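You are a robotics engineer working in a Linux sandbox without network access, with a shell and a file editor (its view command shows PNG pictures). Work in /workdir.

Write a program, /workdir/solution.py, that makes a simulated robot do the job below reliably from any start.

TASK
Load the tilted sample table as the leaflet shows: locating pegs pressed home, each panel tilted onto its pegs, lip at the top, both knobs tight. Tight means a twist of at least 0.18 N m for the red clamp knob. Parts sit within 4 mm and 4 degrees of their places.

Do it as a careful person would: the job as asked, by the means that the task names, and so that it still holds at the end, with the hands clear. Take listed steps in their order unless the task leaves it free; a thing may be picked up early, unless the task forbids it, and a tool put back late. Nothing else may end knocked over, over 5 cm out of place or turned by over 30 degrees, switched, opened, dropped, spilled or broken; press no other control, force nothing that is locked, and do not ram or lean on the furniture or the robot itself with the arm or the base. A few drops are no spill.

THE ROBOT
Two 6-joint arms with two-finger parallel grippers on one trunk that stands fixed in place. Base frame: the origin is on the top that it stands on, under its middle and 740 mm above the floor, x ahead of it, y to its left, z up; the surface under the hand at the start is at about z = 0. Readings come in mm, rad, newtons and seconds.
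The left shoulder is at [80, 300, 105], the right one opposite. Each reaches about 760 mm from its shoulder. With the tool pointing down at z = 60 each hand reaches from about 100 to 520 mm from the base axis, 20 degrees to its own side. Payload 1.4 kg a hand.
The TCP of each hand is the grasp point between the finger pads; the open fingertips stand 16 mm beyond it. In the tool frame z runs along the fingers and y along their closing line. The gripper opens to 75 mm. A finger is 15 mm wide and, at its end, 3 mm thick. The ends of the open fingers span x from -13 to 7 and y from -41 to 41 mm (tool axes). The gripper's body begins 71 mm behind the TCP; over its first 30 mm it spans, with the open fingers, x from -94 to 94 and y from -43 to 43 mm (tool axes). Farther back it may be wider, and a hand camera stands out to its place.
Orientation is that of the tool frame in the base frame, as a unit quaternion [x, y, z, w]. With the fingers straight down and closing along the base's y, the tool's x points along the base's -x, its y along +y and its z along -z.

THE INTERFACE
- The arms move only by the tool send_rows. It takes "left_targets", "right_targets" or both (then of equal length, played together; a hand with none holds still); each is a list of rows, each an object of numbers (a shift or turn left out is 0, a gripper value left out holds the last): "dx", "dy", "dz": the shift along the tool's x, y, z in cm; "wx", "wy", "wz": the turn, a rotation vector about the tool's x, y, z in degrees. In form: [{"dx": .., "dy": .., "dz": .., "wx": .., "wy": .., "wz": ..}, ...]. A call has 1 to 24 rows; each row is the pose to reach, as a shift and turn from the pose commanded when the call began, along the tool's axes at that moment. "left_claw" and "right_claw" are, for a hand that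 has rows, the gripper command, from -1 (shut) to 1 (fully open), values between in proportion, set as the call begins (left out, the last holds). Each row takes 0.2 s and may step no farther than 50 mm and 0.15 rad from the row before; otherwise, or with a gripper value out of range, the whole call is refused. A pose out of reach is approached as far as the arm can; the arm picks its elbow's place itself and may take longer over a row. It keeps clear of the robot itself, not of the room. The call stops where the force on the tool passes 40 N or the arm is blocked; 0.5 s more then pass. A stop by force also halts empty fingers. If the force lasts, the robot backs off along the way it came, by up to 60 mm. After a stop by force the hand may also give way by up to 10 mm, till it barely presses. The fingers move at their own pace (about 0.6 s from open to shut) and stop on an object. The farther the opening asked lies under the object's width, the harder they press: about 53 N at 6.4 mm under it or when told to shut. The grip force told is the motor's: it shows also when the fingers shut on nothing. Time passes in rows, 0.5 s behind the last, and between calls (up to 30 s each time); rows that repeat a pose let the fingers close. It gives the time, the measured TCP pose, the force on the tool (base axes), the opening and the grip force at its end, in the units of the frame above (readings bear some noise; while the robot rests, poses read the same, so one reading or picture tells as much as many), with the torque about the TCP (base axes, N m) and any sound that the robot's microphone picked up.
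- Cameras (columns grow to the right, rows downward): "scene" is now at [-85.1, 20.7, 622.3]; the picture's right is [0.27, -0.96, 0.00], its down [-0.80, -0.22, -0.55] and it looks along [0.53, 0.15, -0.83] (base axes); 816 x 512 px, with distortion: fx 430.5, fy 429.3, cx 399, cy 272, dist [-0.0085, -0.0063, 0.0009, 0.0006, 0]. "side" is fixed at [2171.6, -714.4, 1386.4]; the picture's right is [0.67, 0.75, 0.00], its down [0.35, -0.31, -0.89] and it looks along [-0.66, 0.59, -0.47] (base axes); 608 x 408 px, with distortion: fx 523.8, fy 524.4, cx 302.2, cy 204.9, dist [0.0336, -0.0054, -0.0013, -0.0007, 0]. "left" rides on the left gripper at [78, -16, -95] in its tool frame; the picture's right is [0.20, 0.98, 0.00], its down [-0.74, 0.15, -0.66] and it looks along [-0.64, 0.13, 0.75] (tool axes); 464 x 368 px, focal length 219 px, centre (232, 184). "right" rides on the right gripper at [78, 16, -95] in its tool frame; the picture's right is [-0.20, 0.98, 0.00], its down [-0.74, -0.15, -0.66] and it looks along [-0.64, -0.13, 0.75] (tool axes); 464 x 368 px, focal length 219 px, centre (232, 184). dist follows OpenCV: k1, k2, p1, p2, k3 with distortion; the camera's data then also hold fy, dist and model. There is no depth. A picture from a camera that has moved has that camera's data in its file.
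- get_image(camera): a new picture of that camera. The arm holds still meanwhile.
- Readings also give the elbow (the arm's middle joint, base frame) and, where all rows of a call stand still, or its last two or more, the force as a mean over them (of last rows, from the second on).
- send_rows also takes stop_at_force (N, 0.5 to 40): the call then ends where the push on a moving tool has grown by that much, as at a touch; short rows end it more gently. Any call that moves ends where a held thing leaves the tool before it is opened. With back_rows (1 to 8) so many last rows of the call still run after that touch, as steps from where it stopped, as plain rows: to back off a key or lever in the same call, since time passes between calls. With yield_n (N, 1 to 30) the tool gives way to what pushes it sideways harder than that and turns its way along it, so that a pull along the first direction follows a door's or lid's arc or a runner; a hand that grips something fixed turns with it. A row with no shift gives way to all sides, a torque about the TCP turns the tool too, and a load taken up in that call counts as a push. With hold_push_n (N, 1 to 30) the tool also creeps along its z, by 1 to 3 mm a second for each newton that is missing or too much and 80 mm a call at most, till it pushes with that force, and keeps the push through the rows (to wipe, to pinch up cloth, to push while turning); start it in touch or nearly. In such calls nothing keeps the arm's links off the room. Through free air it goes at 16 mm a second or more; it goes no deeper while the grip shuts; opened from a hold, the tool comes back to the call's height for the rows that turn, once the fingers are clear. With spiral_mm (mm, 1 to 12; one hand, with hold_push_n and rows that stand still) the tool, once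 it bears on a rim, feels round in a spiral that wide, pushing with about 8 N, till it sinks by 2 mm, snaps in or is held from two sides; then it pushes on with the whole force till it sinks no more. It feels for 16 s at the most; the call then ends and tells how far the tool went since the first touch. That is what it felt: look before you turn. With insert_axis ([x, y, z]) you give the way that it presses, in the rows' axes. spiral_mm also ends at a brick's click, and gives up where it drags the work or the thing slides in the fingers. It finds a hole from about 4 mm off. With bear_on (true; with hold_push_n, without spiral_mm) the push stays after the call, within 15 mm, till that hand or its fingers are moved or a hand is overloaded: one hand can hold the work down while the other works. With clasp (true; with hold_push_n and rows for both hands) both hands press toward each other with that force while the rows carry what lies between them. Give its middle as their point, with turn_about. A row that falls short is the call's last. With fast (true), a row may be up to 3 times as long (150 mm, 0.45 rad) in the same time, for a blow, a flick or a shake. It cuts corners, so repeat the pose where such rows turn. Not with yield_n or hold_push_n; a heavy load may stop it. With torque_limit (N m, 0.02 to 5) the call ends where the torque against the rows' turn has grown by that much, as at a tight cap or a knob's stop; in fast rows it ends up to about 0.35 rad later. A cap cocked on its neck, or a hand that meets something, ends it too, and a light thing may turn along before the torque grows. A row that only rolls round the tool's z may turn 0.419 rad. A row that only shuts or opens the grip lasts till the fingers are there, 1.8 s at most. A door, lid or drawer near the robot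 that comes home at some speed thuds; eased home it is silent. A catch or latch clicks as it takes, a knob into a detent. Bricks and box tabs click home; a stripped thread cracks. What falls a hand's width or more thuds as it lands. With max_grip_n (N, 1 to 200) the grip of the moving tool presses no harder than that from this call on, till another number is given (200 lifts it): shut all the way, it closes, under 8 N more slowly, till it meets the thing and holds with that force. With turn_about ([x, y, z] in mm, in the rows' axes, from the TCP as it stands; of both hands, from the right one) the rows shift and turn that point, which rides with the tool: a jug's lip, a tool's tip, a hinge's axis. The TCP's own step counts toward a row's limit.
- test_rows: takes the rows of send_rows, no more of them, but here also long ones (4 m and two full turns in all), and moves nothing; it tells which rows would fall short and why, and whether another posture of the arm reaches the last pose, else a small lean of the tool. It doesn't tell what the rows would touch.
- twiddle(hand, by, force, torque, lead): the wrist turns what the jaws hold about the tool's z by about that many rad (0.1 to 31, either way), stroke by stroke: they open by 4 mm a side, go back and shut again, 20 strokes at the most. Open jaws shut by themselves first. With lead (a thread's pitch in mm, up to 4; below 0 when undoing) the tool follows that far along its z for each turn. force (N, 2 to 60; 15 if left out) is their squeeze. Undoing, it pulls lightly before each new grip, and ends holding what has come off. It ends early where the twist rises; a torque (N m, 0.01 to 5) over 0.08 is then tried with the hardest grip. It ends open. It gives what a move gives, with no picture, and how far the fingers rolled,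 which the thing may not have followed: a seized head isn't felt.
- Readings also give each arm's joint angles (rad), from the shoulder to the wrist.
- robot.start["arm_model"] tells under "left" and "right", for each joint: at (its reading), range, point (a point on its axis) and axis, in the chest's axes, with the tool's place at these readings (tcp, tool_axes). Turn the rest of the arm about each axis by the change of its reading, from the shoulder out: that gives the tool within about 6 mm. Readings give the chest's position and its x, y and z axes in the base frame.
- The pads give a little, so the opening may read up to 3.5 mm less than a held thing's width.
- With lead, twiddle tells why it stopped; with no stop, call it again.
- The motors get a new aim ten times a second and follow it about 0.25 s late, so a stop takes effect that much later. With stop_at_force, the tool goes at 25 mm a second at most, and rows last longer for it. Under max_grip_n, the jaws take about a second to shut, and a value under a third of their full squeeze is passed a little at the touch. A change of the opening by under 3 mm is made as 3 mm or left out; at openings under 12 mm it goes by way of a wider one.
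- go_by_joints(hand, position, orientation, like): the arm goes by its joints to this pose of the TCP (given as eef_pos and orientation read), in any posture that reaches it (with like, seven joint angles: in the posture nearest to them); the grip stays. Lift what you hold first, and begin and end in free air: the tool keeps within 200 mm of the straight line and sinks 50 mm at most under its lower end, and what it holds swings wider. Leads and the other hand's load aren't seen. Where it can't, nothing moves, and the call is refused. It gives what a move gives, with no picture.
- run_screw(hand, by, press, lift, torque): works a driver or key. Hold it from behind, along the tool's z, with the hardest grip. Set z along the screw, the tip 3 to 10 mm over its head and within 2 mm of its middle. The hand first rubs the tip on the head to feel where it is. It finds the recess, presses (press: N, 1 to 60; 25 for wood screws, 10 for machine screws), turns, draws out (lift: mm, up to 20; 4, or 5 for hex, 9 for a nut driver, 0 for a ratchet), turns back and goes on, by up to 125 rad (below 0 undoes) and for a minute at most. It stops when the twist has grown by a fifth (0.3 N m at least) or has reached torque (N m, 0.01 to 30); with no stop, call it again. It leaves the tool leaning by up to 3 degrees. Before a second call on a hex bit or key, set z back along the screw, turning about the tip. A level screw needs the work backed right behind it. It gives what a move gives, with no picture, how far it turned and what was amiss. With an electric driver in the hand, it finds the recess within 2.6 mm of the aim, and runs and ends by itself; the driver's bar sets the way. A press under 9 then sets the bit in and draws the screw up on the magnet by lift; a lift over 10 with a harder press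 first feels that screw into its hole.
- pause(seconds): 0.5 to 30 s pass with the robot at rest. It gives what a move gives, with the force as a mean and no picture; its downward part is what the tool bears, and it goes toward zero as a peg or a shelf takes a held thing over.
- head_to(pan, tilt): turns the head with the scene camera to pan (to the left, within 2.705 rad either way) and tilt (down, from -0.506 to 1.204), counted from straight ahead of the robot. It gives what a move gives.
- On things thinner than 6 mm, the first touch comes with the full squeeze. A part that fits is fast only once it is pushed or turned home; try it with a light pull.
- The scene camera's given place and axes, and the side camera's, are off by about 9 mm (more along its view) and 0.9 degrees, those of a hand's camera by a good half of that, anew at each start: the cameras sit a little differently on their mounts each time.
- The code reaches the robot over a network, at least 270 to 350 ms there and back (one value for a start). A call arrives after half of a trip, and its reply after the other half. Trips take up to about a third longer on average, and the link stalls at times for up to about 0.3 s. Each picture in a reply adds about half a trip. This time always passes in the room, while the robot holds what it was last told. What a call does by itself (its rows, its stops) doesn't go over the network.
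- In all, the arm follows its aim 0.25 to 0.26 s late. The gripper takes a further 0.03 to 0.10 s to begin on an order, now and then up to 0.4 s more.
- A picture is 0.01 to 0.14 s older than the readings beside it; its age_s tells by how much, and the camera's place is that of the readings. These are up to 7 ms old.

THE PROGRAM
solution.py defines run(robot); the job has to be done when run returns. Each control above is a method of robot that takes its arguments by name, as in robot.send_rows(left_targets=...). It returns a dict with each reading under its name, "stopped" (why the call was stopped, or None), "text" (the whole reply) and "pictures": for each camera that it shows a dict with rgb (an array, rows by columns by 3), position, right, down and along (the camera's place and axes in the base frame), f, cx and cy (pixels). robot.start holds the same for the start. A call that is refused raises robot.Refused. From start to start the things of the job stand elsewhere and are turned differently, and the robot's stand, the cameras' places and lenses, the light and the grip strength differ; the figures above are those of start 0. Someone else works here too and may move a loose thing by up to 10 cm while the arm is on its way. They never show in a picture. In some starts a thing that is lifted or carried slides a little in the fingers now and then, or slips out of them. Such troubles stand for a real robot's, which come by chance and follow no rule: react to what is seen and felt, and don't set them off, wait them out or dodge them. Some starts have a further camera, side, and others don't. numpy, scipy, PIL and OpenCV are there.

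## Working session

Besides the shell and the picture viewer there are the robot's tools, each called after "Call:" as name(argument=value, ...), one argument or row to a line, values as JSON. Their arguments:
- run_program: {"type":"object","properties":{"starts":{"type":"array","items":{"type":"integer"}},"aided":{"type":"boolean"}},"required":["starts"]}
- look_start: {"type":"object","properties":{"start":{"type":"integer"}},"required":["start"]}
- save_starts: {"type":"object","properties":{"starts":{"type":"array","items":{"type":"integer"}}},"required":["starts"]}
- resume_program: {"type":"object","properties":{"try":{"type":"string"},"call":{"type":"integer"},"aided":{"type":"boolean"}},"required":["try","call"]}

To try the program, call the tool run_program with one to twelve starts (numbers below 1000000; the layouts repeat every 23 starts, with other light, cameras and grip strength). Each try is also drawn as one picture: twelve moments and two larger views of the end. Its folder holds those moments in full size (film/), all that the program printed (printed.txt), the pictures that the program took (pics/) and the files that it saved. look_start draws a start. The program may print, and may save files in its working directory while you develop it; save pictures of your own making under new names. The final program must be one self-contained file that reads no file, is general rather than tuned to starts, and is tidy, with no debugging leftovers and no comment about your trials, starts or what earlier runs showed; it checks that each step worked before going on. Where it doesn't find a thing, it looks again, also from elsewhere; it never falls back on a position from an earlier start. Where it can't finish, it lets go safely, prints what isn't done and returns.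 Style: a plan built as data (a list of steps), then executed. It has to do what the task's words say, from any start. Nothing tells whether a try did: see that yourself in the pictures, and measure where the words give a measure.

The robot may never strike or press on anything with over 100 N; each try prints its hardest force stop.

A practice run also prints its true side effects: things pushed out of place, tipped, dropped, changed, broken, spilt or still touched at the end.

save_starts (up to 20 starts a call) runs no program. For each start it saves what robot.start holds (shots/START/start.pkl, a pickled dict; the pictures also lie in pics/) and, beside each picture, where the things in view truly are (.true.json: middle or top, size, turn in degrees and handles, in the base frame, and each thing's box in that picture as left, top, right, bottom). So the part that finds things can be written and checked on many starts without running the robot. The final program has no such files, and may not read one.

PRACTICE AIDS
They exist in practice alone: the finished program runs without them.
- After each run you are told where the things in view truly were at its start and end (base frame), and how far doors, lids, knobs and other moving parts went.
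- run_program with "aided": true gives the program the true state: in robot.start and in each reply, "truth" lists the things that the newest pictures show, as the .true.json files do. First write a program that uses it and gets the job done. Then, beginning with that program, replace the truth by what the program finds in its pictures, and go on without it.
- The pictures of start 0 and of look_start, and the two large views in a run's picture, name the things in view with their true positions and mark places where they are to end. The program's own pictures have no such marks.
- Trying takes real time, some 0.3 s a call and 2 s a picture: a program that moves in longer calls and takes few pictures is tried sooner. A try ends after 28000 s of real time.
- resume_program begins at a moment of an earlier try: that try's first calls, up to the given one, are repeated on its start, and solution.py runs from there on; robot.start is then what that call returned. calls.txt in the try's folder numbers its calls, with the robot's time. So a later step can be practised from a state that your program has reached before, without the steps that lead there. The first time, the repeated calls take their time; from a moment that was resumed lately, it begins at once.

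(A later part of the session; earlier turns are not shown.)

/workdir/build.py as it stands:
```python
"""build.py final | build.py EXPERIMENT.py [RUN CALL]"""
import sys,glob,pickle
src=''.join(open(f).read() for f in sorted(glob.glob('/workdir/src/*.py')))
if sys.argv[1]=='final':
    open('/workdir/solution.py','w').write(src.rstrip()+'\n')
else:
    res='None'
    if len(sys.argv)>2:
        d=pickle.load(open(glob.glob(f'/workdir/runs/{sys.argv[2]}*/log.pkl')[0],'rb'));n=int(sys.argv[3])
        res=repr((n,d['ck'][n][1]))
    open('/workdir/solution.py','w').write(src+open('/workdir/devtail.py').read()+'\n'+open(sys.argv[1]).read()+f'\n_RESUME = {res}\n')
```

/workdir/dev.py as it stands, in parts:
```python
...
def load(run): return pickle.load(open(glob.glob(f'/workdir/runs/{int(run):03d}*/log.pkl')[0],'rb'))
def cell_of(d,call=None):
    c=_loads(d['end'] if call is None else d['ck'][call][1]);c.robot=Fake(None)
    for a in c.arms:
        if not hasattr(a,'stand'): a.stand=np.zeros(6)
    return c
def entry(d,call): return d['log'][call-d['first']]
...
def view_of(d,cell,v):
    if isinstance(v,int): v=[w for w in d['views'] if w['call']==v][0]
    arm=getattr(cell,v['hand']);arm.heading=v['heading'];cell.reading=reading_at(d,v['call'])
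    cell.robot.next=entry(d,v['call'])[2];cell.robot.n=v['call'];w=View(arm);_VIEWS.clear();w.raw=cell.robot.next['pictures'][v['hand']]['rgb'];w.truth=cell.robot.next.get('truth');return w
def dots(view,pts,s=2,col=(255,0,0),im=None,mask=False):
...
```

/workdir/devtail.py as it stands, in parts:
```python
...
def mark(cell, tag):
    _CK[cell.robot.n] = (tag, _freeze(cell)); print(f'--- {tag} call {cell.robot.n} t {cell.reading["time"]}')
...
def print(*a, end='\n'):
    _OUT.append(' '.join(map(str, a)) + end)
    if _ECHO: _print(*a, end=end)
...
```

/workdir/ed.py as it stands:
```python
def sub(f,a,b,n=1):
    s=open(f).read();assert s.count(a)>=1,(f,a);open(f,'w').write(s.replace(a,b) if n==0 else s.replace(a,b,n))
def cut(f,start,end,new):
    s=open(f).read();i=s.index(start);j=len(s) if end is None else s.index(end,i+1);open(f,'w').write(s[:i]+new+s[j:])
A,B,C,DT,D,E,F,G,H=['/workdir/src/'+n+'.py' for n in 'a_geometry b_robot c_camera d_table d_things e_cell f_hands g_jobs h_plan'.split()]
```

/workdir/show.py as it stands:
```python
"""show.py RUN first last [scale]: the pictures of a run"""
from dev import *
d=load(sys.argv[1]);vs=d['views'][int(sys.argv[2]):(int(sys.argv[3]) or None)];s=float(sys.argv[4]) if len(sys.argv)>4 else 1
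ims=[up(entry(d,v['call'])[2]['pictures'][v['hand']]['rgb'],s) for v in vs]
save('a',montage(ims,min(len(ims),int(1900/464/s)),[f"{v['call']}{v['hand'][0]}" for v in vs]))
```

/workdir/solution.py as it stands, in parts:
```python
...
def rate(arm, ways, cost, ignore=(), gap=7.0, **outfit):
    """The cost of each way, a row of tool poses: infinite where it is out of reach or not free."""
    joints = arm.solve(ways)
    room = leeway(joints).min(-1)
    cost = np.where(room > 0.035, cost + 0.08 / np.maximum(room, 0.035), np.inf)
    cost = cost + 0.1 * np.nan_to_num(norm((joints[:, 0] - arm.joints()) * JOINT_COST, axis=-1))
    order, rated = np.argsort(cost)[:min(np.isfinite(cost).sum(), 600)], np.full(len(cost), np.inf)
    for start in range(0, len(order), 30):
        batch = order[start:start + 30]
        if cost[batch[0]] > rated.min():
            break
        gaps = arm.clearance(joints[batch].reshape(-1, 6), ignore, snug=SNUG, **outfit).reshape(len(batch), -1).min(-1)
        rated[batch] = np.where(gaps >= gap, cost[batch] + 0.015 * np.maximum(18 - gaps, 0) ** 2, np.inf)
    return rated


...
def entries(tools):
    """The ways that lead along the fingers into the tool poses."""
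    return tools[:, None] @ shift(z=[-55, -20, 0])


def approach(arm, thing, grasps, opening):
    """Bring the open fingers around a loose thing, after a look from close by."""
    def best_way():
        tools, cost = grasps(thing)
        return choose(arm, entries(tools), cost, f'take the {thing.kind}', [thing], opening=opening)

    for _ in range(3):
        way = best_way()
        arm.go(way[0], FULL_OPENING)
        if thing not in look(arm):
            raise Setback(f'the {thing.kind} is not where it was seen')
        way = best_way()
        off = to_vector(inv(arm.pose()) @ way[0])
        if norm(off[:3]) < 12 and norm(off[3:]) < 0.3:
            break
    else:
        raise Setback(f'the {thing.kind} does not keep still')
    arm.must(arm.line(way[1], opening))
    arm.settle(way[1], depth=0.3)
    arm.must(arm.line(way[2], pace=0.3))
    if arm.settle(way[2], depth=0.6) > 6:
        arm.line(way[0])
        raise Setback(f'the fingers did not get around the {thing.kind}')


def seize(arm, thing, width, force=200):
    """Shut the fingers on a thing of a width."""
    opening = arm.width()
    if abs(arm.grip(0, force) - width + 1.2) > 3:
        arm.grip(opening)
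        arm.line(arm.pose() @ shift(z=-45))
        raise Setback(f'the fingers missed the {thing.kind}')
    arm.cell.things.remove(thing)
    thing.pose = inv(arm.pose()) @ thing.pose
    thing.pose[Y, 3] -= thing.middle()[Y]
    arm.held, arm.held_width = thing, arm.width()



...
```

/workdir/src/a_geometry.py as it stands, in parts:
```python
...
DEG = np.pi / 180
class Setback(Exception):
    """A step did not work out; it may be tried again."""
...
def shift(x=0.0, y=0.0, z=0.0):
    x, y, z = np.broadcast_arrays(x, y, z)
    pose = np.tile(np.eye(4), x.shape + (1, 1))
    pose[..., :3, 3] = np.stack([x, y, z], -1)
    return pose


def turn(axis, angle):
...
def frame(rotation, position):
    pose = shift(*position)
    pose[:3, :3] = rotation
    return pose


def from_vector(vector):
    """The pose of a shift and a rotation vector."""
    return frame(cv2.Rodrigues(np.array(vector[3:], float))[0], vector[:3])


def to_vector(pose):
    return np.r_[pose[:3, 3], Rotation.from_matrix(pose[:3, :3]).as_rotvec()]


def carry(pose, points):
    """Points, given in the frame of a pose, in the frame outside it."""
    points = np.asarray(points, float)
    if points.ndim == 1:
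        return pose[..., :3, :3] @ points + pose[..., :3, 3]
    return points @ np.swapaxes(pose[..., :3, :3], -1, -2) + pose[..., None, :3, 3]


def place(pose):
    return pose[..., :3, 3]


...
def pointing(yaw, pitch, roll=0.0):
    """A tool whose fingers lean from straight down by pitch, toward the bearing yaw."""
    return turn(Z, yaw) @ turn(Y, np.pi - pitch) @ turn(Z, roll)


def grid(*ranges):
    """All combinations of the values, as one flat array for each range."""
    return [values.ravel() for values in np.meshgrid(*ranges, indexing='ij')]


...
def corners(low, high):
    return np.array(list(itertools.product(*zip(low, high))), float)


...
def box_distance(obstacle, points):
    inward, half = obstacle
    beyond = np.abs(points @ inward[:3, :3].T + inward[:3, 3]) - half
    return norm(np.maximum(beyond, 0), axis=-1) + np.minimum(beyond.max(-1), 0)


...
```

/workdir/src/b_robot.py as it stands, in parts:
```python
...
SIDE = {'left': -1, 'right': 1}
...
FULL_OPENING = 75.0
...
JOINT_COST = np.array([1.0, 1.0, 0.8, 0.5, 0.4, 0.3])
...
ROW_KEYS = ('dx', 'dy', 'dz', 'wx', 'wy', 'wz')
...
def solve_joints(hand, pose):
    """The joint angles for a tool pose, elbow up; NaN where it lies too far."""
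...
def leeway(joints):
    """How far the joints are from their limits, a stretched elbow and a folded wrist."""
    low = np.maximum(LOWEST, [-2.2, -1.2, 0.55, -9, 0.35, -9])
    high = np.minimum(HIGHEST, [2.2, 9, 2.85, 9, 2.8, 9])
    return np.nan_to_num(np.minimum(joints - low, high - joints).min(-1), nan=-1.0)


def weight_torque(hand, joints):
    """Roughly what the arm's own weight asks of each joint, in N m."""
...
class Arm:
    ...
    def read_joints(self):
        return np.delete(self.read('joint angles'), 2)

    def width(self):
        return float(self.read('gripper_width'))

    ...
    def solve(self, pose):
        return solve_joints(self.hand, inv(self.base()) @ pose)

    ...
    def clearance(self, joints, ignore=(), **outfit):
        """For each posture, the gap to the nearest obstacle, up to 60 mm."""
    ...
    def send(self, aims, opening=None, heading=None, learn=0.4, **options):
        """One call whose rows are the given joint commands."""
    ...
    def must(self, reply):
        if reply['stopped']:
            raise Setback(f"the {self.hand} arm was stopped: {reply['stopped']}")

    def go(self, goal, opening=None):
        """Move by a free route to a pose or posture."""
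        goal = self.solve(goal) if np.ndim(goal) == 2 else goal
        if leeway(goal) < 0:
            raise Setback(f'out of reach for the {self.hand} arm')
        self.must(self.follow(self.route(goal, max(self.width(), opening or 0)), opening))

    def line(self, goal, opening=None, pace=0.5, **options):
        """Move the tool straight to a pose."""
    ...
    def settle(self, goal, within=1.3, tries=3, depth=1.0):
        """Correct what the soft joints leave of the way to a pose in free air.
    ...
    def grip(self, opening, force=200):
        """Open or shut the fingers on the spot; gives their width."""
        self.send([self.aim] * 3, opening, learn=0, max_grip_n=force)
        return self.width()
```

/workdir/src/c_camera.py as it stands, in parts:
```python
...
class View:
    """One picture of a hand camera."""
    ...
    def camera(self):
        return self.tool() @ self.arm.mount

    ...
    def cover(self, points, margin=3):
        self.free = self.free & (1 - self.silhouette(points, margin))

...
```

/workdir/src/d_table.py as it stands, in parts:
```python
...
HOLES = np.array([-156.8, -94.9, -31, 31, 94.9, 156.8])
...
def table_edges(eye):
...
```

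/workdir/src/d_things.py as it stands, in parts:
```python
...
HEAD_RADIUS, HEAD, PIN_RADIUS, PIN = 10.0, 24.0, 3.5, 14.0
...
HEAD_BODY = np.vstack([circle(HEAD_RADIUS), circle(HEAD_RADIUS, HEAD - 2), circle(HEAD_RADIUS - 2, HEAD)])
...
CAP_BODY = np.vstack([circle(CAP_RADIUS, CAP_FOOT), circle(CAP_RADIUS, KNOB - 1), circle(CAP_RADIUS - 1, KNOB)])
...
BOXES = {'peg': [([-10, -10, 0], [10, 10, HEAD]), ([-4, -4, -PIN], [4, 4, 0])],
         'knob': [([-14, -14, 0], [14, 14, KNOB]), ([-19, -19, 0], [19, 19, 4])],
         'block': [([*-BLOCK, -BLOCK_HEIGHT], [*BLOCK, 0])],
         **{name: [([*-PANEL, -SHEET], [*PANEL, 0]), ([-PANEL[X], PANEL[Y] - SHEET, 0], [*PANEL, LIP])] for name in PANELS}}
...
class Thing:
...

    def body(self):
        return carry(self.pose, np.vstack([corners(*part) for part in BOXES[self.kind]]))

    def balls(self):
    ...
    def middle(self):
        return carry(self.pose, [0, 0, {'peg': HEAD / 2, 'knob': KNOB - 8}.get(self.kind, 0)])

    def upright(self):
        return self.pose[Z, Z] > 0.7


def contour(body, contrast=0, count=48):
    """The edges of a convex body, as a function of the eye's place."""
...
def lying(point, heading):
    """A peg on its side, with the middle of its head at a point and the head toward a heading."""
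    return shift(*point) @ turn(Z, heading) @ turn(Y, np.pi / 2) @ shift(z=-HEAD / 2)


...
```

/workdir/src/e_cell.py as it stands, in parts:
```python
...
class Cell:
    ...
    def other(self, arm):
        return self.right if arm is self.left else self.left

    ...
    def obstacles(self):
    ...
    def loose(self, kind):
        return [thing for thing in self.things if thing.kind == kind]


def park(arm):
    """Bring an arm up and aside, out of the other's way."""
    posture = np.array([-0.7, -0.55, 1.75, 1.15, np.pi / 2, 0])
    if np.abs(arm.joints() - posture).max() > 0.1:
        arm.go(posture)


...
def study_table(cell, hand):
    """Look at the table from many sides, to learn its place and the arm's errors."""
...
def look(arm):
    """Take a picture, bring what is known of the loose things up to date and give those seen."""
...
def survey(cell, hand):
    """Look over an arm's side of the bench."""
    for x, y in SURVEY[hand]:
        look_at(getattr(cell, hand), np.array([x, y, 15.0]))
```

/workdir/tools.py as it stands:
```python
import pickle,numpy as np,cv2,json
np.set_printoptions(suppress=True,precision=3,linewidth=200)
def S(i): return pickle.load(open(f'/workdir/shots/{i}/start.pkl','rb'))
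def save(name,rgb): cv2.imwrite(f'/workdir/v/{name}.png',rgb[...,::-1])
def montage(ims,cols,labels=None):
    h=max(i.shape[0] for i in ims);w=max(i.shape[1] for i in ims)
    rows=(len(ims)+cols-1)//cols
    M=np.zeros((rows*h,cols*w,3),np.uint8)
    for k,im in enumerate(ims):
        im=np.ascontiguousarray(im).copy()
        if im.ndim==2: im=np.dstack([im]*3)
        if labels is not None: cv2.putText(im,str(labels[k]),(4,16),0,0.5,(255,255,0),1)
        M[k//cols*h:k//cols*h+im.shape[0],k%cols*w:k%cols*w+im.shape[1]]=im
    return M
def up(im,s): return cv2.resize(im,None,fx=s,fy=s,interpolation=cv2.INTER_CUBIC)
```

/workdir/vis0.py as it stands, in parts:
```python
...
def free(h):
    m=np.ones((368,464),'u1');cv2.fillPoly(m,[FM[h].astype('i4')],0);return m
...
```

```bash
cd /workdir && cat > src/f_hands.py <<'E'
# ---------------------------------------------------------------- taking and holding

SNUG = 8.0    # how much nearer than the rest of the arm the fingers may come to a thing
AROUND = np.arange(0, 360, 10) * DEG


def rate(arm, ways, cost=0.0, ignore=(), gap=7.0, thorough=False, **outfit):
    """The cost of each way, a row of tool poses: infinite where it is out of reach or not free."""
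    joints = arm.solve(ways)
    room = leeway(joints).min(-1)
    cost = np.where(room > 0.035, cost + 0.08 / np.maximum(room, 0.035), np.inf)
    cost = cost + 0.1 * np.nan_to_num(norm((joints[:, 0] - arm.joints()) * JOINT_COST, axis=-1))
    order, rated = np.argsort(cost)[:min(np.isfinite(cost).sum(), 900)], np.full(len(cost), np.inf)
    for start in range(0, len(order), 30):
        batch = order[start:start + 30]
        if cost[batch[0]] > rated.min() and not thorough:
            break
        gaps = arm.clearance(joints[batch].reshape(-1, 6), ignore, snug=SNUG, **outfit).reshape(len(batch), -1).min(-1)
        rated[batch] = np.where(gaps >= gap, cost[batch] + 0.015 * np.maximum(18 - gaps, 0) ** 2, np.inf)
    return rated


def cheapest(costs, trouble):
    if not len(costs) or np.isinf(np.min(costs)):
        raise Setback(trouble)
    return int(np.argmin(costs))


def entries(tools):
    """The ways that lead along the fingers into the tool poses."""
    return tools[:, None] @ shift(z=[-55, -20, 0])


@dataclass
class Grasp:
    """A way to hold a thing: tool poses in the thing's frame, and what each costs."""
    tools: np.ndarray
    cost: np.ndarray
    opening: float
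    width: float

    def rate(self, arm, thing):
        return rate(arm, entries(thing.pose @ self.tools), self.cost, [thing], opening=self.opening)

    def way(self, arm, thing):
        best = cheapest(self.rate(arm, thing), f'the {arm.hand} hand cannot get at the {thing.kind}')
        return entries(thing.pose @ self.tools)[best]


def from_above(height, depth, leans, opening, width, wanted=0.0):
    """Grasps of a round thing from its top, the TCP short of a height on its axis by depth."""
    yaw, lean = grid(AROUND, np.array(leans) * DEG)
    return Grasp(shift(z=height) @ pointing(yaw, lean) @ shift(z=-depth), 3 * np.abs(lean - wanted * DEG), opening, width)


def from_the_side(height, yaws, leans, slants, opening, width):
    """Grasps of a lying peg across its axis, at a height along that."""
    yaw, lean, slant = grid(*(np.array(angles) * DEG for angles in (yaws, leans, slants)))
    tools = shift(z=height) @ turn(Y, -np.pi / 2) @ turn(X, slant) @ pointing(yaw, lean) @ shift(z=-9)
    return Grasp(tools, 2 * np.abs(lean) + 3 * np.abs(slant), opening, width)


PEG_BY_HEAD = from_above(16, 9, [0], 40, 2 * HEAD_RADIUS)
PEG_TO_LAY = from_above(14, 8, range(-35, 36, 5), 40, 2 * HEAD_RADIUS, wanted=-35)
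PEG_BY_SIDE = from_the_side(HEAD / 2, [0, 180], range(-30, 46, 15), range(-24, 25, 8), 32, 2 * HEAD_RADIUS)
PEG_BY_PIN = from_the_side(-9.5, [180], [0], [0], 26, 2 * PIN_RADIUS)


def close_in(arm, way, opening):
    """Go the last stretch of a way, which brings the open fingers around a thing."""
    arm.must(arm.line(way[1], opening))
    arm.settle(way[1], depth=0.3)
    arm.must(arm.line(way[2], pace=0.3))
    if arm.settle(way[2], depth=0.6) > 6:
        arm.line(way[0])
        raise Setback('the fingers were held up on their way in')


def seize(arm, thing, width):
    """Shut the fingers on a round thing, which they bring square and into their middle."""
    opening = arm.width()
    if abs(arm.grip(0) - width + 1.2) > 3:
        arm.grip(opening)
        arm.line(arm.pose() @ shift(z=-45))
        raise Setback(f'the fingers missed the {thing.kind}')
    arm.cell.things.remove(thing)
    pose = inv(arm.pose()) @ thing.pose
    thing.pose = shift(pose[X, 3], 0, pose[Z, 3]) @ turn(Y, np.arctan2(pose[X, Z], pose[Z, Z]))
    arm.held, arm.held_width = thing, arm.width()


def approach(arm, thing, grasp):
    """Bring the open fingers around a loose thing, after a look from close by."""
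    park(arm.cell.other(arm))
    way = grasp.way(arm, thing)
    for _ in range(3):
        arm.go(way[0], FULL_OPENING)
        if thing not in look(arm):
            raise Setback(f'the {thing.kind} is not where it was seen')
        way = grasp.way(arm, thing)
        off = to_vector(inv(arm.pose()) @ way[0])
        if norm(off[:3]) < 12 and norm(off[3:]) < 0.3:
            return close_in(arm, way, grasp.opening)
    raise Setback(f'the {thing.kind} does not keep still')


def take(arm, thing, grasp):
    approach(arm, thing, grasp)
    seize(arm, thing, grasp.width)
    arm.line(shift(z=35) @ arm.pose())
    check_hold(arm)


def check_hold(arm):
    if arm.width() < arm.held_width - 1.5:
        kind, arm.held = arm.held.kind, None
        raise Setback(f'the {kind} slipped from the {arm.hand} hand')


def let_go(arm, opening, back=45):
    """Open the fingers and draw them back; gives the thing, with its pose in the base frame."""
    thing, arm.held = arm.held, None
    thing.pose = arm.pose() @ thing.pose
    arm.grip(opening)
    arm.line(arm.pose() @ shift(z=-back))
    return thing


def resting_poses(thing):
    """Poses in which a held round thing may be let go on the bench, those it then takes, and their cost."""
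    xs, ys = np.arange(130, 400, 35.0), np.arange(-420, 430, 35.0)
    if thing.kind == 'knob':
        x, y, yaw = grid(xs, ys, AROUND[::3])
        return (shift(x, y, 0) @ turn(Z, yaw),) * 2 + (0 * x,)
    x, y, yaw, slope, spin = grid(xs, ys, AROUND[::3], np.array([0, 10, 20, 30, 43]) * DEG, [0, np.pi])
    height = np.maximum(HEAD_RADIUS * np.cos(slope), PIN * np.sin(slope) + PIN_RADIUS * np.cos(slope))
    flat = shift(x, y, HEAD_RADIUS) @ turn(Z, yaw) @ turn(Y, np.pi / 2)
    return shift(z=height - HEAD_RADIUS) @ flat @ turn(Y, -slope) @ turn(Z, spin), flat, 5 * slope


def put_down(arm, taker=None, grasp=None):
    """Lay a held peg or knob on a free spot, one at which the taker has a grasp of it."""
    cell, thing = arm.cell, arm.held
    poses, after, cost = resting_poses(thing)
    room = np.min([box_distance(obstacle, place(after)) for _, obstacle in cell.obstacles()], 0)
    cost = np.where(room > 45, cost + 30 / np.minimum(room, 90) + norm(place(poses) - place(arm.pose()), axis=-1) / 400, np.inf)
    ways = shift(z=[45, 12, 0.5]) @ (poses @ inv(thing.pose))[:, None]
    if taker:
        ease = np.max([leeway(taker.solve(entries(after @ tool))).min(-1) for tool in grasp.tools[::3]], 0)
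        cost = np.where(ease > 0.12, cost + 0.1 / np.maximum(ease, 0.12), np.inf)
    way = ways[cheapest(rate(arm, ways, cost, gap=5, opening=arm.width() + 14), f'no free spot for the {thing.kind}')]
    arm.go(way[0])
    check_hold(arm)
    arm.line(way[1])
    arm.line(way[2], pace=0.3)
    cell.things.append(thing)
    let_go(arm, arm.width() + 16, 50)
    if thing.kind == 'peg':
        thing.pose = lying(thing.middle() * [1, 1, 0] + [0, 0, HEAD_RADIUS], np.arctan2(*thing.pose[1::-1, Z]))
    arm.grip(FULL_OPENING)
    look(arm)


def refit_held(arm, view):
    """Measure anew how a round thing sits in the fingers."""
    tool, thing = view.tool(), arm.held
    fit = view.fit(contour(HEAD_BODY if thing.kind == 'peg' else CAP_BODY), tool @ thing.pose,
                   [1.5, 0.5, 2, 1e-3, 0.03, 1e-3], (6, 4, 3, 2))
    if fit.share > 0.6:
        thing.pose = inv(tool) @ fit.pose
    view.cover(carry(tool, thing.body()))


def hand_over(giver):
    """Pass a peg, held by its pin, to the other hand, which takes it by the head."""
    cell, peg = giver.cell, giver.held
    taker = cell.other(giver)
    grasp = Grasp(shift(z=16) @ pointing(np.array([0.5, -0.5]) * np.pi, 0) @ shift(z=-9), np.zeros(2), 44, 2 * HEAD_RADIUS)
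    x, y, z, yaw, pitch, roll = grid([150, 200, 250], [-60, 0, 60], [60, 100, 140], AROUND[::2],
                                     np.arange(0, 91, 15) * DEG, AROUND[::2])
    tools = shift(x, y, z) @ pointing(yaw, pitch, roll)
    cost = np.where(leeway(giver.solve(tools)) > 0.25, z / 100, np.inf)
    tools, cost = tools[np.isfinite(cost)], cost[np.isfinite(cost)]
    cost = np.min([rate(taker, entries(tools @ peg.pose @ tool), cost, [giver], 20, True) for tool in grasp.tools], 0)
    giver.go(tools[cheapest(rate(giver, tools[:, None], cost, gap=25), 'no room to hand the peg over')])
    check_hold(giver)
    refit_held(giver, View(giver))
    in_hand, giver.held = peg.pose, None
    peg.pose = giver.pose() @ in_hand
    cell.things.append(peg)
    try:
        taker.go(grasp.way(taker, peg)[0], FULL_OPENING)
        fit = View(taker).fit(contour(HEAD_BODY), peg.pose, [3, 3, 3, 1e-3, 1e-3, 1e-3], (8, 6, 4, 3, 2))
        print('handover', fit.agreeing, fit.share, to_vector(inv(peg.pose) @ fit.pose)[:3])
        if fit.share < 0.6:
            raise Setback('the peg does not show in the other hand')
        peg.pose = fit.pose
        close_in(taker, grasp.way(taker, peg), grasp.opening)
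        View(taker), View(giver)
        seize(taker, peg, grasp.width)
    except Setback:
        cell.things.remove(peg)
        peg.pose, giver.held = in_hand, peg
        raise
    giver.grip(40)
    taker.line(taker.pose() @ shift(z=-45))
    check_hold(taker)


E
cat > src/g_jobs.py <<'E'
# ---------------------------------------------------------------- the steps of the job

def table_from(view):
    """The table's pose as a close view shows it."""
    cell = view.arm.cell
    for thing in cell.loaded.values():
        view.cover(carry(cell.table() @ thing.pose, thing.body_alone()))
    fit = view.fit(table_edges, cell.table(), [3, 3, 3, 0.01, 0.01, 0.01], (5, 3, 2, 2))
    print('table', fit.agreeing, round(fit.share, 2), to_vector(inv(cell.table()) @ fit.pose)[:3])
    return fit.pose if fit.agreeing >= 30 and fit.share > 0.6 else cell.table()


def seatings(table, seat, in_hand):
    """The ways that bring a held round thing down the table's normal to its seat."""
    return (table @ seat @ turn(Z, AROUND))[:, None] @ shift(z=[50, 18, 0]) @ inv(in_hand)


def press_peg(arm, name, seat):
    cell, peg = arm.cell, arm.held
    park(cell.other(arm))
    for spiral, force in ((5, 20), (8, 25), (12, 30)):
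        ways = seatings(cell.table(), seat, peg.pose)
        best = cheapest(rate(arm, ways, 0, ['table'], opening=42), f'no way to the hole of {name}')
        arm.go(ways[best, 0])
        check_hold(arm)
        view = View(arm)
        before = peg.pose
        refit_held(arm, view)
        print('in hand', to_vector(inv(before) @ peg.pose))
        table = table_from(view)
        over = seatings(table, seat, peg.pose)[best, 1]
        arm.must(arm.line(over))
        arm.settle(over, depth=0.3)
        reply = arm.send([arm.aim] * 3, hold_push_n=force, spiral_mm=spiral, insert_axis=(-peg.pose[:3, Z]).tolist())
        check_hold(arm)
        off = place(inv(table @ seat) @ arm.pose() @ peg.pose)
        print(name, arm.hand, off, reply.get('heard'), reply['stopped'][:40], reply['time'])
        if 'snap' in reply.get('heard', ''):
            let_go(arm, 44)
            cell.loaded[name] = Thing('peg', seat)
            return
        arm.line(shift(*40 * table[:3, Z]) @ arm.pose())
    raise Setback(f'{name} did not go home')


def easiest(options):
    """Of several (arm, thing, grasp), the one that is simplest to carry out, or None."""
    costs = [grasp.rate(arm, thing).min() for arm, thing, grasp in options]
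    return options[int(np.argmin(costs))] if np.isfinite(costs).any() else None


def set_peg(cell, hole):
    """Fetch a locating peg and press it home in a hole, counted from the left."""
    name, seat = f'peg {hole}', shift(HOLES[hole - 1])
    in_hand = inv(PEG_BY_HEAD.tools[0])
    able = [arm for arm in cell.arms
            if np.isfinite(rate(arm, seatings(cell.table(), seat, in_hand), 0, ['table', cell.other(arm)]).min())]
    for _ in range(3):
        standing = [peg for peg in cell.loose('peg') if peg.upright()]
        flat = [peg for peg in cell.loose('peg') if not peg.upright()]
        if option := easiest([(arm, peg, PEG_BY_HEAD) for arm in able for peg in standing]):
            take(*option)
            return press_peg(option[0], name, seat)
        if option := easiest([(cell.other(arm), peg, PEG_BY_PIN) for arm in able for peg in flat]):
            take(*option)
            hand_over(option[0])
            return press_peg(cell.other(option[0]), name, seat)
        option = (easiest([(arm, peg, PEG_BY_SIDE) for arm in cell.arms for peg in flat])
                  or easiest([(arm, peg, PEG_TO_LAY) for arm in cell.arms for peg in standing]))
        if not option:
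            break
        take(*option)
        put_down(option[0], option[0] if cell.other(option[0]) in able else cell.other(option[0]), PEG_BY_PIN)
    raise Setback('no peg can be taken')


E
python3 - <<'E'
from ed import *
sub(D,'''    def body(self):
        return carry(self.pose, np.vstack([corners(*part) for part in BOXES[self.kind]]))
''','''    def body(self):
        return carry(self.pose, np.vstack([corners(*part) for part in BOXES[self.kind]]))
''')
sub(G,"view.cover(carry(cell.table() @ thing.pose, thing.body_alone()))","view.cover(carry(cell.table(), thing.body()))")
E
cat > exp/e2.py <<'E'
def experiment(cell):
    if not _RESUME:
        for hand in ('left', 'right'):
            study_table(cell, hand); survey(cell, hand)
        print(cell.table_place, cell.leaflet_front, [(t.kind[:3], t.middle().round().tolist()) for t in cell.things])
    for hole in range(6, 0, -1):
        if f'peg {hole}' not in cell.loaded:
            mark(cell, f'peg {hole}')
            set_peg(cell, hole)
E
python3 build.py exp/e2.py
```

```text
(no output)
```

Call:
run_program(
  starts=[0],
  aided=true,
)

```text
start 0: the program ran to its end; ended at 214 s after 93 calls; force stops 0; side effects: tt peg2 is still touched; picture: runs/016_start0/film.png
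truly, at the start (base frame, mm): silver sample panel middle [152.0, 460.0, 41.0], turned -122.0 degrees; gold sample panel middle [440.0, 510.0, 41.0], turned -112.0 degrees; black sample panel middle [523.0, -87.0, 41.0], turned -61.0 degrees; white locating peg middle [220.0, 33.0, 10.0], turned -3.0 degrees; white locating peg middle [277.0, 3.0, 10.0], turned -16.0 degrees; white locating peg middle [238.0, -120.0, 25.0], turned -90.0 degrees; white locating peg middle [292.0, -120.0, 25.0], turned -90.0 degrees; white locating peg middle [277.0, -253.0, 10.0], turned 42.0 degrees; white locating peg middle [292.0, -172.0, 25.0], turned -90.0 degrees; red clamp knob middle [417.0, -219.0, 13.0], turned -47.0 degrees; red clamp knob middle [435.0, -332.0, 13.0], turned -76.0 degrees; peg block middle [265.0, -120.0, 10.0], turned -90.0 degrees; panel rest middle [152.0, 460.0, 15.0], turned -122.0 degrees; panel rest middle [523.0, -87.0, 15.0], turned -61.0 degrees; panel rest middle [440.0, 510.0, 15.0], turned -112.0 degrees; batch tag carton middle [700.0, -435.0, 45.0], turned -101.0 degrees
truly, at the end (base frame, mm): silver sample panel middle [152.0, 460.0, 41.0], turned -122.0 degrees; gold sample panel middle [440.0, 510.0, 41.0], turned -112.0 degrees; black sample panel middle [523.0, -87.0, 41.0], turned -61.0 degrees; white locating peg middle [220.0, 33.0, 10.0], turned -3.0 degrees; white locating peg middle [277.0, 3.0, 10.0], turned -16.0 degrees; white locating peg middle [319.0, 108.0, 77.0], turned -94.0 degrees; white locating peg middle [292.0, -120.0, 25.0], turned -90.0 degrees; white locating peg middle [277.0, -253.0, 10.0], turned 42.0 degrees; white locating peg middle [329.0, 43.0, 67.0], turned -57.0 degrees; red clamp knob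 middle [417.0, -219.0, 13.0], turned -47.0 degrees; red clamp knob middle [435.0, -332.0, 13.0], turned -76.0 degrees; peg block middle [265.0, -120.0, 10.0], turned -90.0 degrees; panel rest middle [152.0, 460.0, 15.0], turned -122.0 degrees; panel rest middle [523.0, -87.0, 15.0], turned -61.0 degrees; panel rest middle [440.0, 510.0, 15.0], turned -112.0 degrees
 return press_peg(option[0], name, seat)
  File "solution.py", line 1422, in press_peg
    print(name, arm.hand, off, reply.get('heard'), reply['stopped'][:40], reply['time'])
                                                   ~~~~~~~~~~~~~~~~^^^^^
TypeError: 'NoneType' object is not subscriptable


calls 93 pictures 33 cpu 26.1
```

```bash
cd /workdir && head -12 runs/016*/out.txt | cut -c1-250; cat > calls.py <<'E'
"""calls.py RUN a b"""
from dev import *
d=load(sys.argv[1])
for c in range(int(sys.argv[2]),int(sys.argv[3])+1):
    n,kw,r=entry(d,c)
    if 'time' not in r: print(c,n,kw);continue
    h='left' if 'left_targets' in kw or kw.get('hand')=='left' else 'right'
    extra=[l for l in r['text'].split('\n') if not l.startswith(('left','right','chest','head pan','time'))]
    print(c,n,h[0],r['time'],len(kw.get(h+'_targets',[])),{k:(np.round(v,2).tolist() if not isinstance(v,str) else v) for k,v in kw.items() if 'targets' not in k},r[h+'_eef_pos'],'F',r[h+'_ft_force'],r.get(h+'_mean force',''),'w',r[h+'_gripper_width'],extra)
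E
python3 calls.py 16 87 93; python3 show.py 16 -4 0
```

```text
[334.66 201.64   0.  ] 580.0 [('blo', [267.0, -117.0, 19.0]), ('peg', [230.0, 36.0, 9.0]), ('peg', [288.0, 4.0, 9.0]), ('gol', [443.0, 514.0, 30.0]), ('kno', [419.0, -217.0, 17.0]), ('peg', [285.0, -245.0, 10.0]), ('peg', [294.0, -169.0, 31.0]), ('pe
--- peg 6 call 63 t 139.5
in hand [ 1.02  0.27  0.6  -0.    0.    0.  ]
table 87 0.87 [-0.45 -0.16 -0.36]
peg 6 right [ 0.78  1.17 -2.25] snap stopped in row 3 (right hand): it sank a 170.4
--- peg 5 call 80 t 173.9
in hand [ 0.9   0.29  0.16 -0.   -0.    0.  ]
table 105 0.8 [-0.51 -0.46  0.98]
Traceback (most recent call last):
  File "solution.py", line 1526, in run
    experiment(cell)
    ~~~~~~~~~~^^^^^^
87 send_rows r 187.3 4 {} [237.6, -118.5, 76.8] F [-1.9, -1.4, -3.6]  w 18.3 []
88 send_rows r 190.8 12 {} [276.3, 108.1, 124.6] F [-0.1, -10.3, -3.7]  w 18.3 []
89 get_image {'camera': 'right'}
90 send_rows r 192.8 4 {} [302.6, 107.8, 103.8] F [-2.2, -4.4, 0.1]  w 18.3 []
91 send_rows r 194.1 2 {} [303.5, 107.8, 102.4] F [-1.6, -0.2, 1.1]  w 18.3 []
92 send_rows r 195.3 2 {} [303.1, 107.8, 99.2] F [-0.7, -1.4, 0.9]  w 18.3 []
93 send_rows r 213.7 3 {'hold_push_n': 20, 'spiral_mm': 5, 'insert_axis': [-0.0, -0.0, 1.0]} [309.8, 109.1, 95.8] F [-8.2, 2.8, 8.9] [-7.94, -2.88, 9.01] w 18.3 ['the right tool went since the first touch: [0.4, -0.1, 0.4]']
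```

View /workdir/v/a.png

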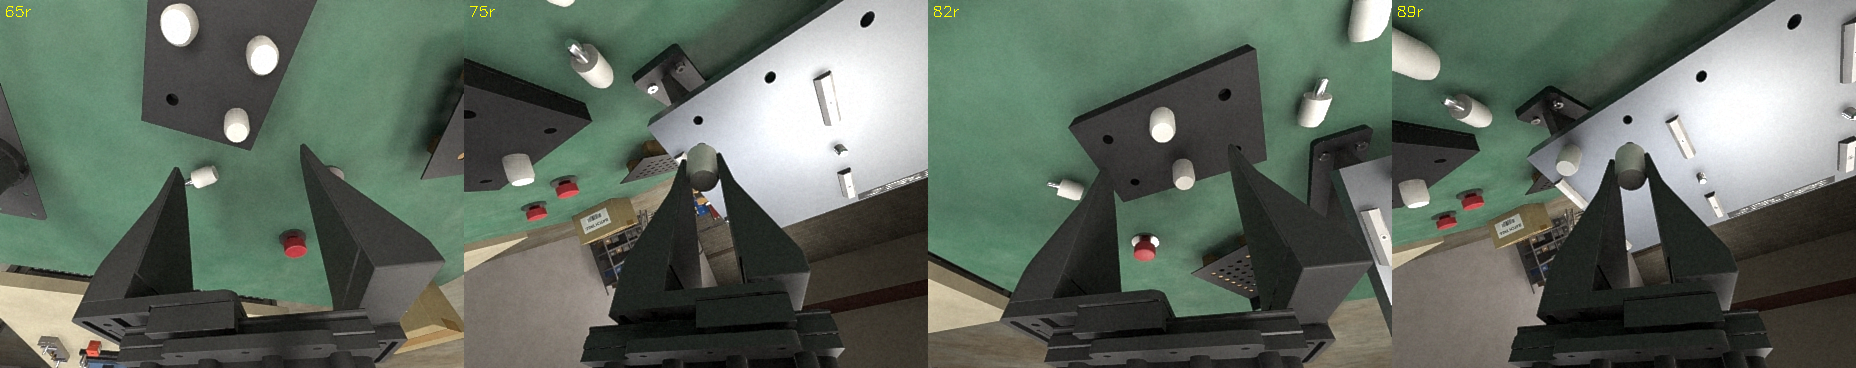

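```bash
cd /workdir && cat >> dev.py <<'E'
def true_table(c): return shift(332+50*round((c.table_place[0]-332)/50),50*round(c.table_place[1]/50),63.5)@turn(Z,-np.pi/2)@turn(X,47*DEG)
E
python3 - <<'E'
from dev import *
d=load(16);c=cell_of(d);a=c.right;peg=a.held;T=true_table(c)
v=view_of(d,c,89);v.cover(carry(v.tool(),peg.body()));tb=table_from(v)
print('est',carry(inv(tb)@v.tool()@peg.pose,[0,0,5]),'true',[carry(inv(T),t['centre']) for t in v.truth if 'locating' in t['name'] and t['centre'][2]>70])
h=v.heading
for k in (88,90,91,92,93):
    r0=a.read_joints();c.reading=entry(d,k)[2];r=a.read_joints();a.heading=np.where(abs(r-r0)>.0015,np.sign(r-r0),a.heading)
    print(k,carry(inv(tb)@a.pose()@peg.pose,[0,0,-14]),a.heading,r)
print(carry(inv(T),[319,108,77]))
print(to_vector(inv(a.told_mount)@a.mount),peg.pose.round(2))
im=dots(v,carry(v.tool()@peg.pose,contour(HEAD_BODY)(place(inv(v.tool()@peg.pose)@v.camera())).points),s=4)
im=dots(v,carry(tb,table_edges(place(inv(tb)@v.camera())).points),s=4,im=im,col=(255,0,255))
P=np.array([(x,s*(v.opening/2+o),z) for s in (-1,1) for x,z in ((6,16),(6,10),(6,0),(6,-10),(6,-20),(6,-30)) for o in (0,)])
im=dots(v,carry(v.tool(),P),s=4,im=im,col=(0,255,0))
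save('a',im[300:1000,550:1500])
E
```

```text
table 105 0.8 [-0.51 -0.46  0.98]
est [94.88  1.03 58.18] true [array([95.  ,  0.29, 59.07])]
88 [94.94  1.33 38.95] [ 1.  1. -1.  1.  1.  1.] [1.27 0.43 1.42 0.96 2.35 1.54]
90 [95.08  2.02  6.15] [-1.  1.  1. -1. -1. -1.] [1.21 0.46 1.47 0.83 2.33 1.47]
91 [95.21  2.48  5.26] [-1.  1.  1. -1. -1. -1.] [1.21 0.46 1.47 0.83 2.33 1.47]
92 [96.36  1.11  2.18] [ 1.  1.  1. -1.  1. -1.] [1.21 0.46 1.47 0.83 2.33 1.47]
93 [92.2   1.12 -4.03] [-1. -1.  1. -1. -1. -1.] [1.18 0.44 1.52 0.74 2.27 1.37]
[92.    1.01 18.71]
[-4.11  0.86 -0.77  0.    0.    0.  ] [[-1.    0.    0.   -1.05]
 [ 0.    1.    0.    0.29]
 [-0.    0.   -1.   24.04]
 [ 0.    0.    0.    1.  ]]
```

View /workdir/v/a.png

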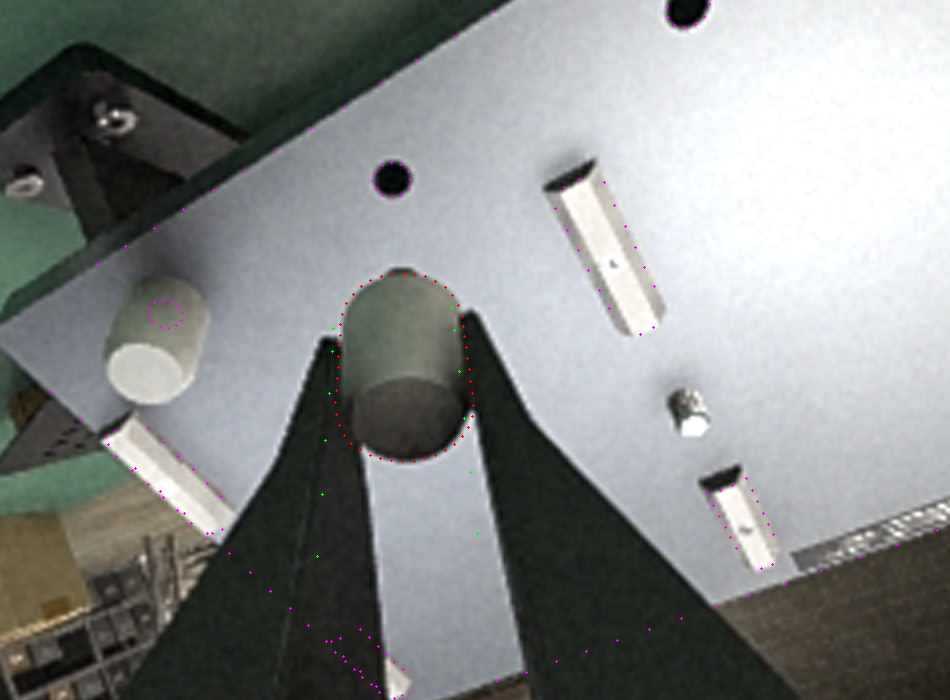

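```bash
cd /workdir && cat > fr.py <<'E'
from dev import *
def trace(d):
    out=[];r=d['log'][0][2]
    def rp(r,h): return frame(Rotation.from_quat(r[h+'_orientation']).as_matrix(),r[h+'_eef_pos'])
    def rj(r,h): return np.delete(r[h+'_joint angles'],2)
    cmd={h:rp(r,h) for h in SIDE};last={h:rj(r,h) for h in SIDE}
    for i,(n,kw,r) in enumerate(d['log'][1:],1):
        if 'time' not in r: continue
        for h in SIDE:
            if h+'_targets' in kw:
                rows=np.array([[row.get(k,0) for k in ROW_KEYS] for row in kw[h+'_targets']])*np.r_[[10]*3,[DEG]*3]
                P=np.array([cmd[h]]+[cmd[h]@from_vector(x) for x in rows]);cmd[h]=P[-1]
                if r['stopped'] or 'hold_push_n' in kw: cmd[h]=rp(r,h)
                else: out.append(dict(h=h,call=i+d['first'],Q=solve_joints(h,P),q0=last[h],q=rj(r,h)))
                last[h]=rj(r,h)
    return out
if __name__=='__main__':
    np.set_printoptions(precision=1)
    for f in sorted(glob.glob('runs/014*/log.pkl'))[:4]+['runs/016_start0/log.pkl']:
        T=trace(pickle.load(open(f,'rb')))
        for h in SIDE:
            s=''
            for j in range(6):
                R=[(np.sign(t['Q'][-1,j]-t['Q'][-3,j]),(t['Q'][-1,j]-t['q'][j])*1000,weight_torque(h,t['q'])[j]) for t in T if t['h']==h and len(t['Q'])>4 and abs(t['Q'][-1,j]-t['Q'][-4,j])>.03]
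                R=np.array(R);A=np.c_[R[:,0],np.ones(len(R))];x=np.linalg.lstsq(A,R[:,1],rcond=None)[0]
                s+=f' | {x[0]:5.1f} {x[1]:5.1f} sd {np.std(A@x-R[:,1]):4.1f}'
            print(f[5:16],h[0],s)
E
python3 fr.py
```

```text
014_start12 l  |   3.6   1.3 sd  3.2 |   8.1   0.1 sd  3.9 |  12.8  -1.2 sd  4.2 |   9.0   0.1 sd  4.0 |   6.2   1.6 sd  3.8 |   6.5   2.0 sd  3.0
014_start12 r  |   4.3   0.1 sd  2.7 |   8.9   3.8 sd  4.7 |   9.4  -2.9 sd  4.3 |   6.4  -1.3 sd  3.6 |   8.7  -2.1 sd  1.4 |   5.8   0.7 sd  3.2
014_start14 l  |   3.8  -1.7 sd  7.7 |   5.8   3.8 sd  2.9 |  10.6  -4.2 sd  2.8 |   8.1   0.0 sd  1.6 |   8.3  -2.0 sd  8.0 |   5.3  -2.0 sd  5.4
014_start14 r  |   3.5  -0.9 sd  2.0 |   7.2   1.0 sd  6.1 |   9.3  -3.5 sd  4.6 |   7.9   1.7 sd  3.0 |   7.7  -1.2 sd  2.2 |   8.6   0.6 sd  3.7
014_start16 l  |   4.7   0.5 sd  4.7 |   7.5   2.5 sd  3.9 |  10.1  -1.6 sd  3.0 |   7.9   1.0 sd  2.9 |   8.8   0.6 sd  3.0 |   7.9   1.2 sd  5.0
014_start16 r  |   6.8   0.4 sd  1.9 |   9.3  -0.5 sd  4.0 |   8.1  -1.6 sd  3.9 |   6.5  -1.2 sd  1.8 |   9.3   1.0 sd  4.5 |   7.8   0.3 sd  2.4
014_start19 l  |   7.3   0.3 sd  2.1 |   7.6   1.9 sd  4.2 |  12.2  -1.5 sd  4.2 |   8.8  -1.4 sd  2.9 |   9.9   0.5 sd  3.6 |   7.4  -1.1 sd  3.7
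014_start19 r  |   5.6   0.3 sd  1.9 |  11.0   0.8 sd  4.4 |   8.6  -1.5 sd  5.6 |   7.4   0.4 sd  4.8 |  11.3   0.8 sd  2.4 |   6.6   0.3 sd  2.9
016_start0/ l  |   5.5   1.5 sd  4.1 |   4.8   1.4 sd  3.2 |   8.8  -0.8 sd  3.3 |   8.2  -0.7 sd  3.4 |   7.5   1.1 sd  6.9 |   9.2  -0.5 sd  4.5
016_start0/ r  |   5.3  -0.5 sd  3.0 |   9.9   0.2 sd  4.9 |  11.5  -5.5 sd  5.8 |   7.7   3.3 sd  4.6 |   7.8  -0.5 sd  3.6 |   7.6  -1.0 sd  4.2
```

```bash
cd /workdir && cat > exp/e3.py <<'E'
def experiment(cell):
    arm = cell.right; seat = shift(HOLES[4])
    peg = [p for p in cell.loose('peg') if p.upright()][0]
    take(arm, peg, PEG_BY_HEAD)
    ways = seatings(cell.table(), seat, peg.pose)
    best = cheapest(rate(arm, ways, 0, ['table'], opening=42), '')
    arm.go(ways[best, 0]); view = View(arm); refit_held(arm, view); table = table_from(view)
    mark(cell, 'over')
    home = table @ seat @ turn(Z, AROUND[best]) @ inv(peg.pose)
    at = lambda x, y, z: table @ shift(x, y, z + 14) @ inv(table) @ home
    tip = lambda: carry(inv(table @ seat) @ arm.pose() @ peg.pose, [0, 0, -14])
    rng = np.random.default_rng(1)
    for k in range(36):
        x, y = (0, 0) if k < 6 else rng.uniform(-2.2, 2.2, 2)
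        arm.line(at(x, y, 22))
        arm.line(at(x, y, 3), pace=0.3); a = tip(); ja = (arm.joints() - arm.solve(at(x, y, 3))) * 1000
        arm.line(at(x, y, -6), pace=0.3); b = tip()
        print(np.array([x, y]), a, b, 'IN' if b[2] < -4 else '', ja.round().astype(int))
    arm.line(at(0, 0, 22))
E
python3 build.py exp/e3.py 016 80
```

```text
(no output)
```

Call:
resume_program(
  try="016_start0",
  call=80,
  aided=true,
)

```text
start 0: the program ran to its end; ended at 365 s after 118 calls; force stops 0; side effects: tt peg2 is still touched; picture: runs/017_start0/film.png
truly, at the start (base frame, mm): silver sample panel middle [152.0, 460.0, 41.0], turned -122.0 degrees; gold sample panel middle [440.0, 510.0, 41.0], turned -112.0 degrees; black sample panel middle [523.0, -87.0, 41.0], turned -61.0 degrees; white locating peg middle [220.0, 33.0, 10.0], turned -3.0 degrees; white locating peg middle [277.0, 3.0, 10.0], turned -16.0 degrees; white locating peg middle [238.0, -120.0, 25.0], turned -90.0 degrees; white locating peg middle [292.0, -120.0, 25.0], turned -90.0 degrees; white locating peg middle [277.0, -253.0, 10.0], turned 42.0 degrees; white locating peg middle [292.0, -172.0, 25.0], turned -90.0 degrees; red clamp knob middle [417.0, -219.0, 13.0], turned -47.0 degrees; red clamp knob middle [435.0, -332.0, 13.0], turned -76.0 degrees; peg block middle [265.0, -120.0, 10.0], turned -90.0 degrees; panel rest middle [152.0, 460.0, 15.0], turned -122.0 degrees; panel rest middle [523.0, -87.0, 15.0], turned -61.0 degrees; panel rest middle [440.0, 510.0, 15.0], turned -112.0 degrees; batch tag carton middle [700.0, -435.0, 45.0], turned -101.0 degrees
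truly, at the end (base frame, mm): silver sample panel middle [152.0, 460.0, 41.0], turned -122.0 degrees; gold sample panel middle [440.0, 510.0, 41.0], turned -112.0 degrees; black sample panel middle [523.0, -87.0, 41.0], turned -61.0 degrees; white locating peg middle [220.0, 33.0, 10.0], turned -3.0 degrees; white locating peg middle [277.0, 3.0, 10.0], turned -16.0 degrees; white locating peg middle [300.0, 105.0, 88.0], turned -96.0 degrees; white locating peg middle [292.0, -120.0, 25.0], turned -90.0 degrees; white locating peg middle [277.0, -253.0, 10.0], turned 42.0 degrees; white locating peg middle [329.0, 43.0, 67.0], turned -57.0 degrees; red clamp knob middle [417.0, -219.0, 13.0], turned -47.0 degrees; red clamp knob middle [435.0, -332.0, 13.0], turned -76.0 degrees; peg block middle [265.0, -120.0, 10.0], turned -90.0 degrees; panel rest middle [152.0, 460.0, 15.0], turned -122.0 degrees; panel rest middle [523.0, -87.0, 15.0], turned -61.0 degrees; panel rest middle [440.0, 510.0, 15.0], turned -112.0 degrees
  4  4]
[-1.36  1.33] [-2.52  5.85  6.07] [-1.68  5.08 -2.48]  [-1 -6 -9  6  0  4]
[-1.36 -1.84] [-2.47  1.45  4.85] [-3.06  2.41 -2.12]  [-1 -3 -7  2  0  1]
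[1.56 1.59] [0.72 2.46 4.72] [ 1.15  5.2  -2.19]  [ 3  0 -7  6  3  1]
[ 1.66 -0.12] [1.67 2.14 4.14] [ 1.06  3.95 -2.33]  [-1 -4 -1  1  2  2]

calls 198 pictures 2 cpu 2.5
```

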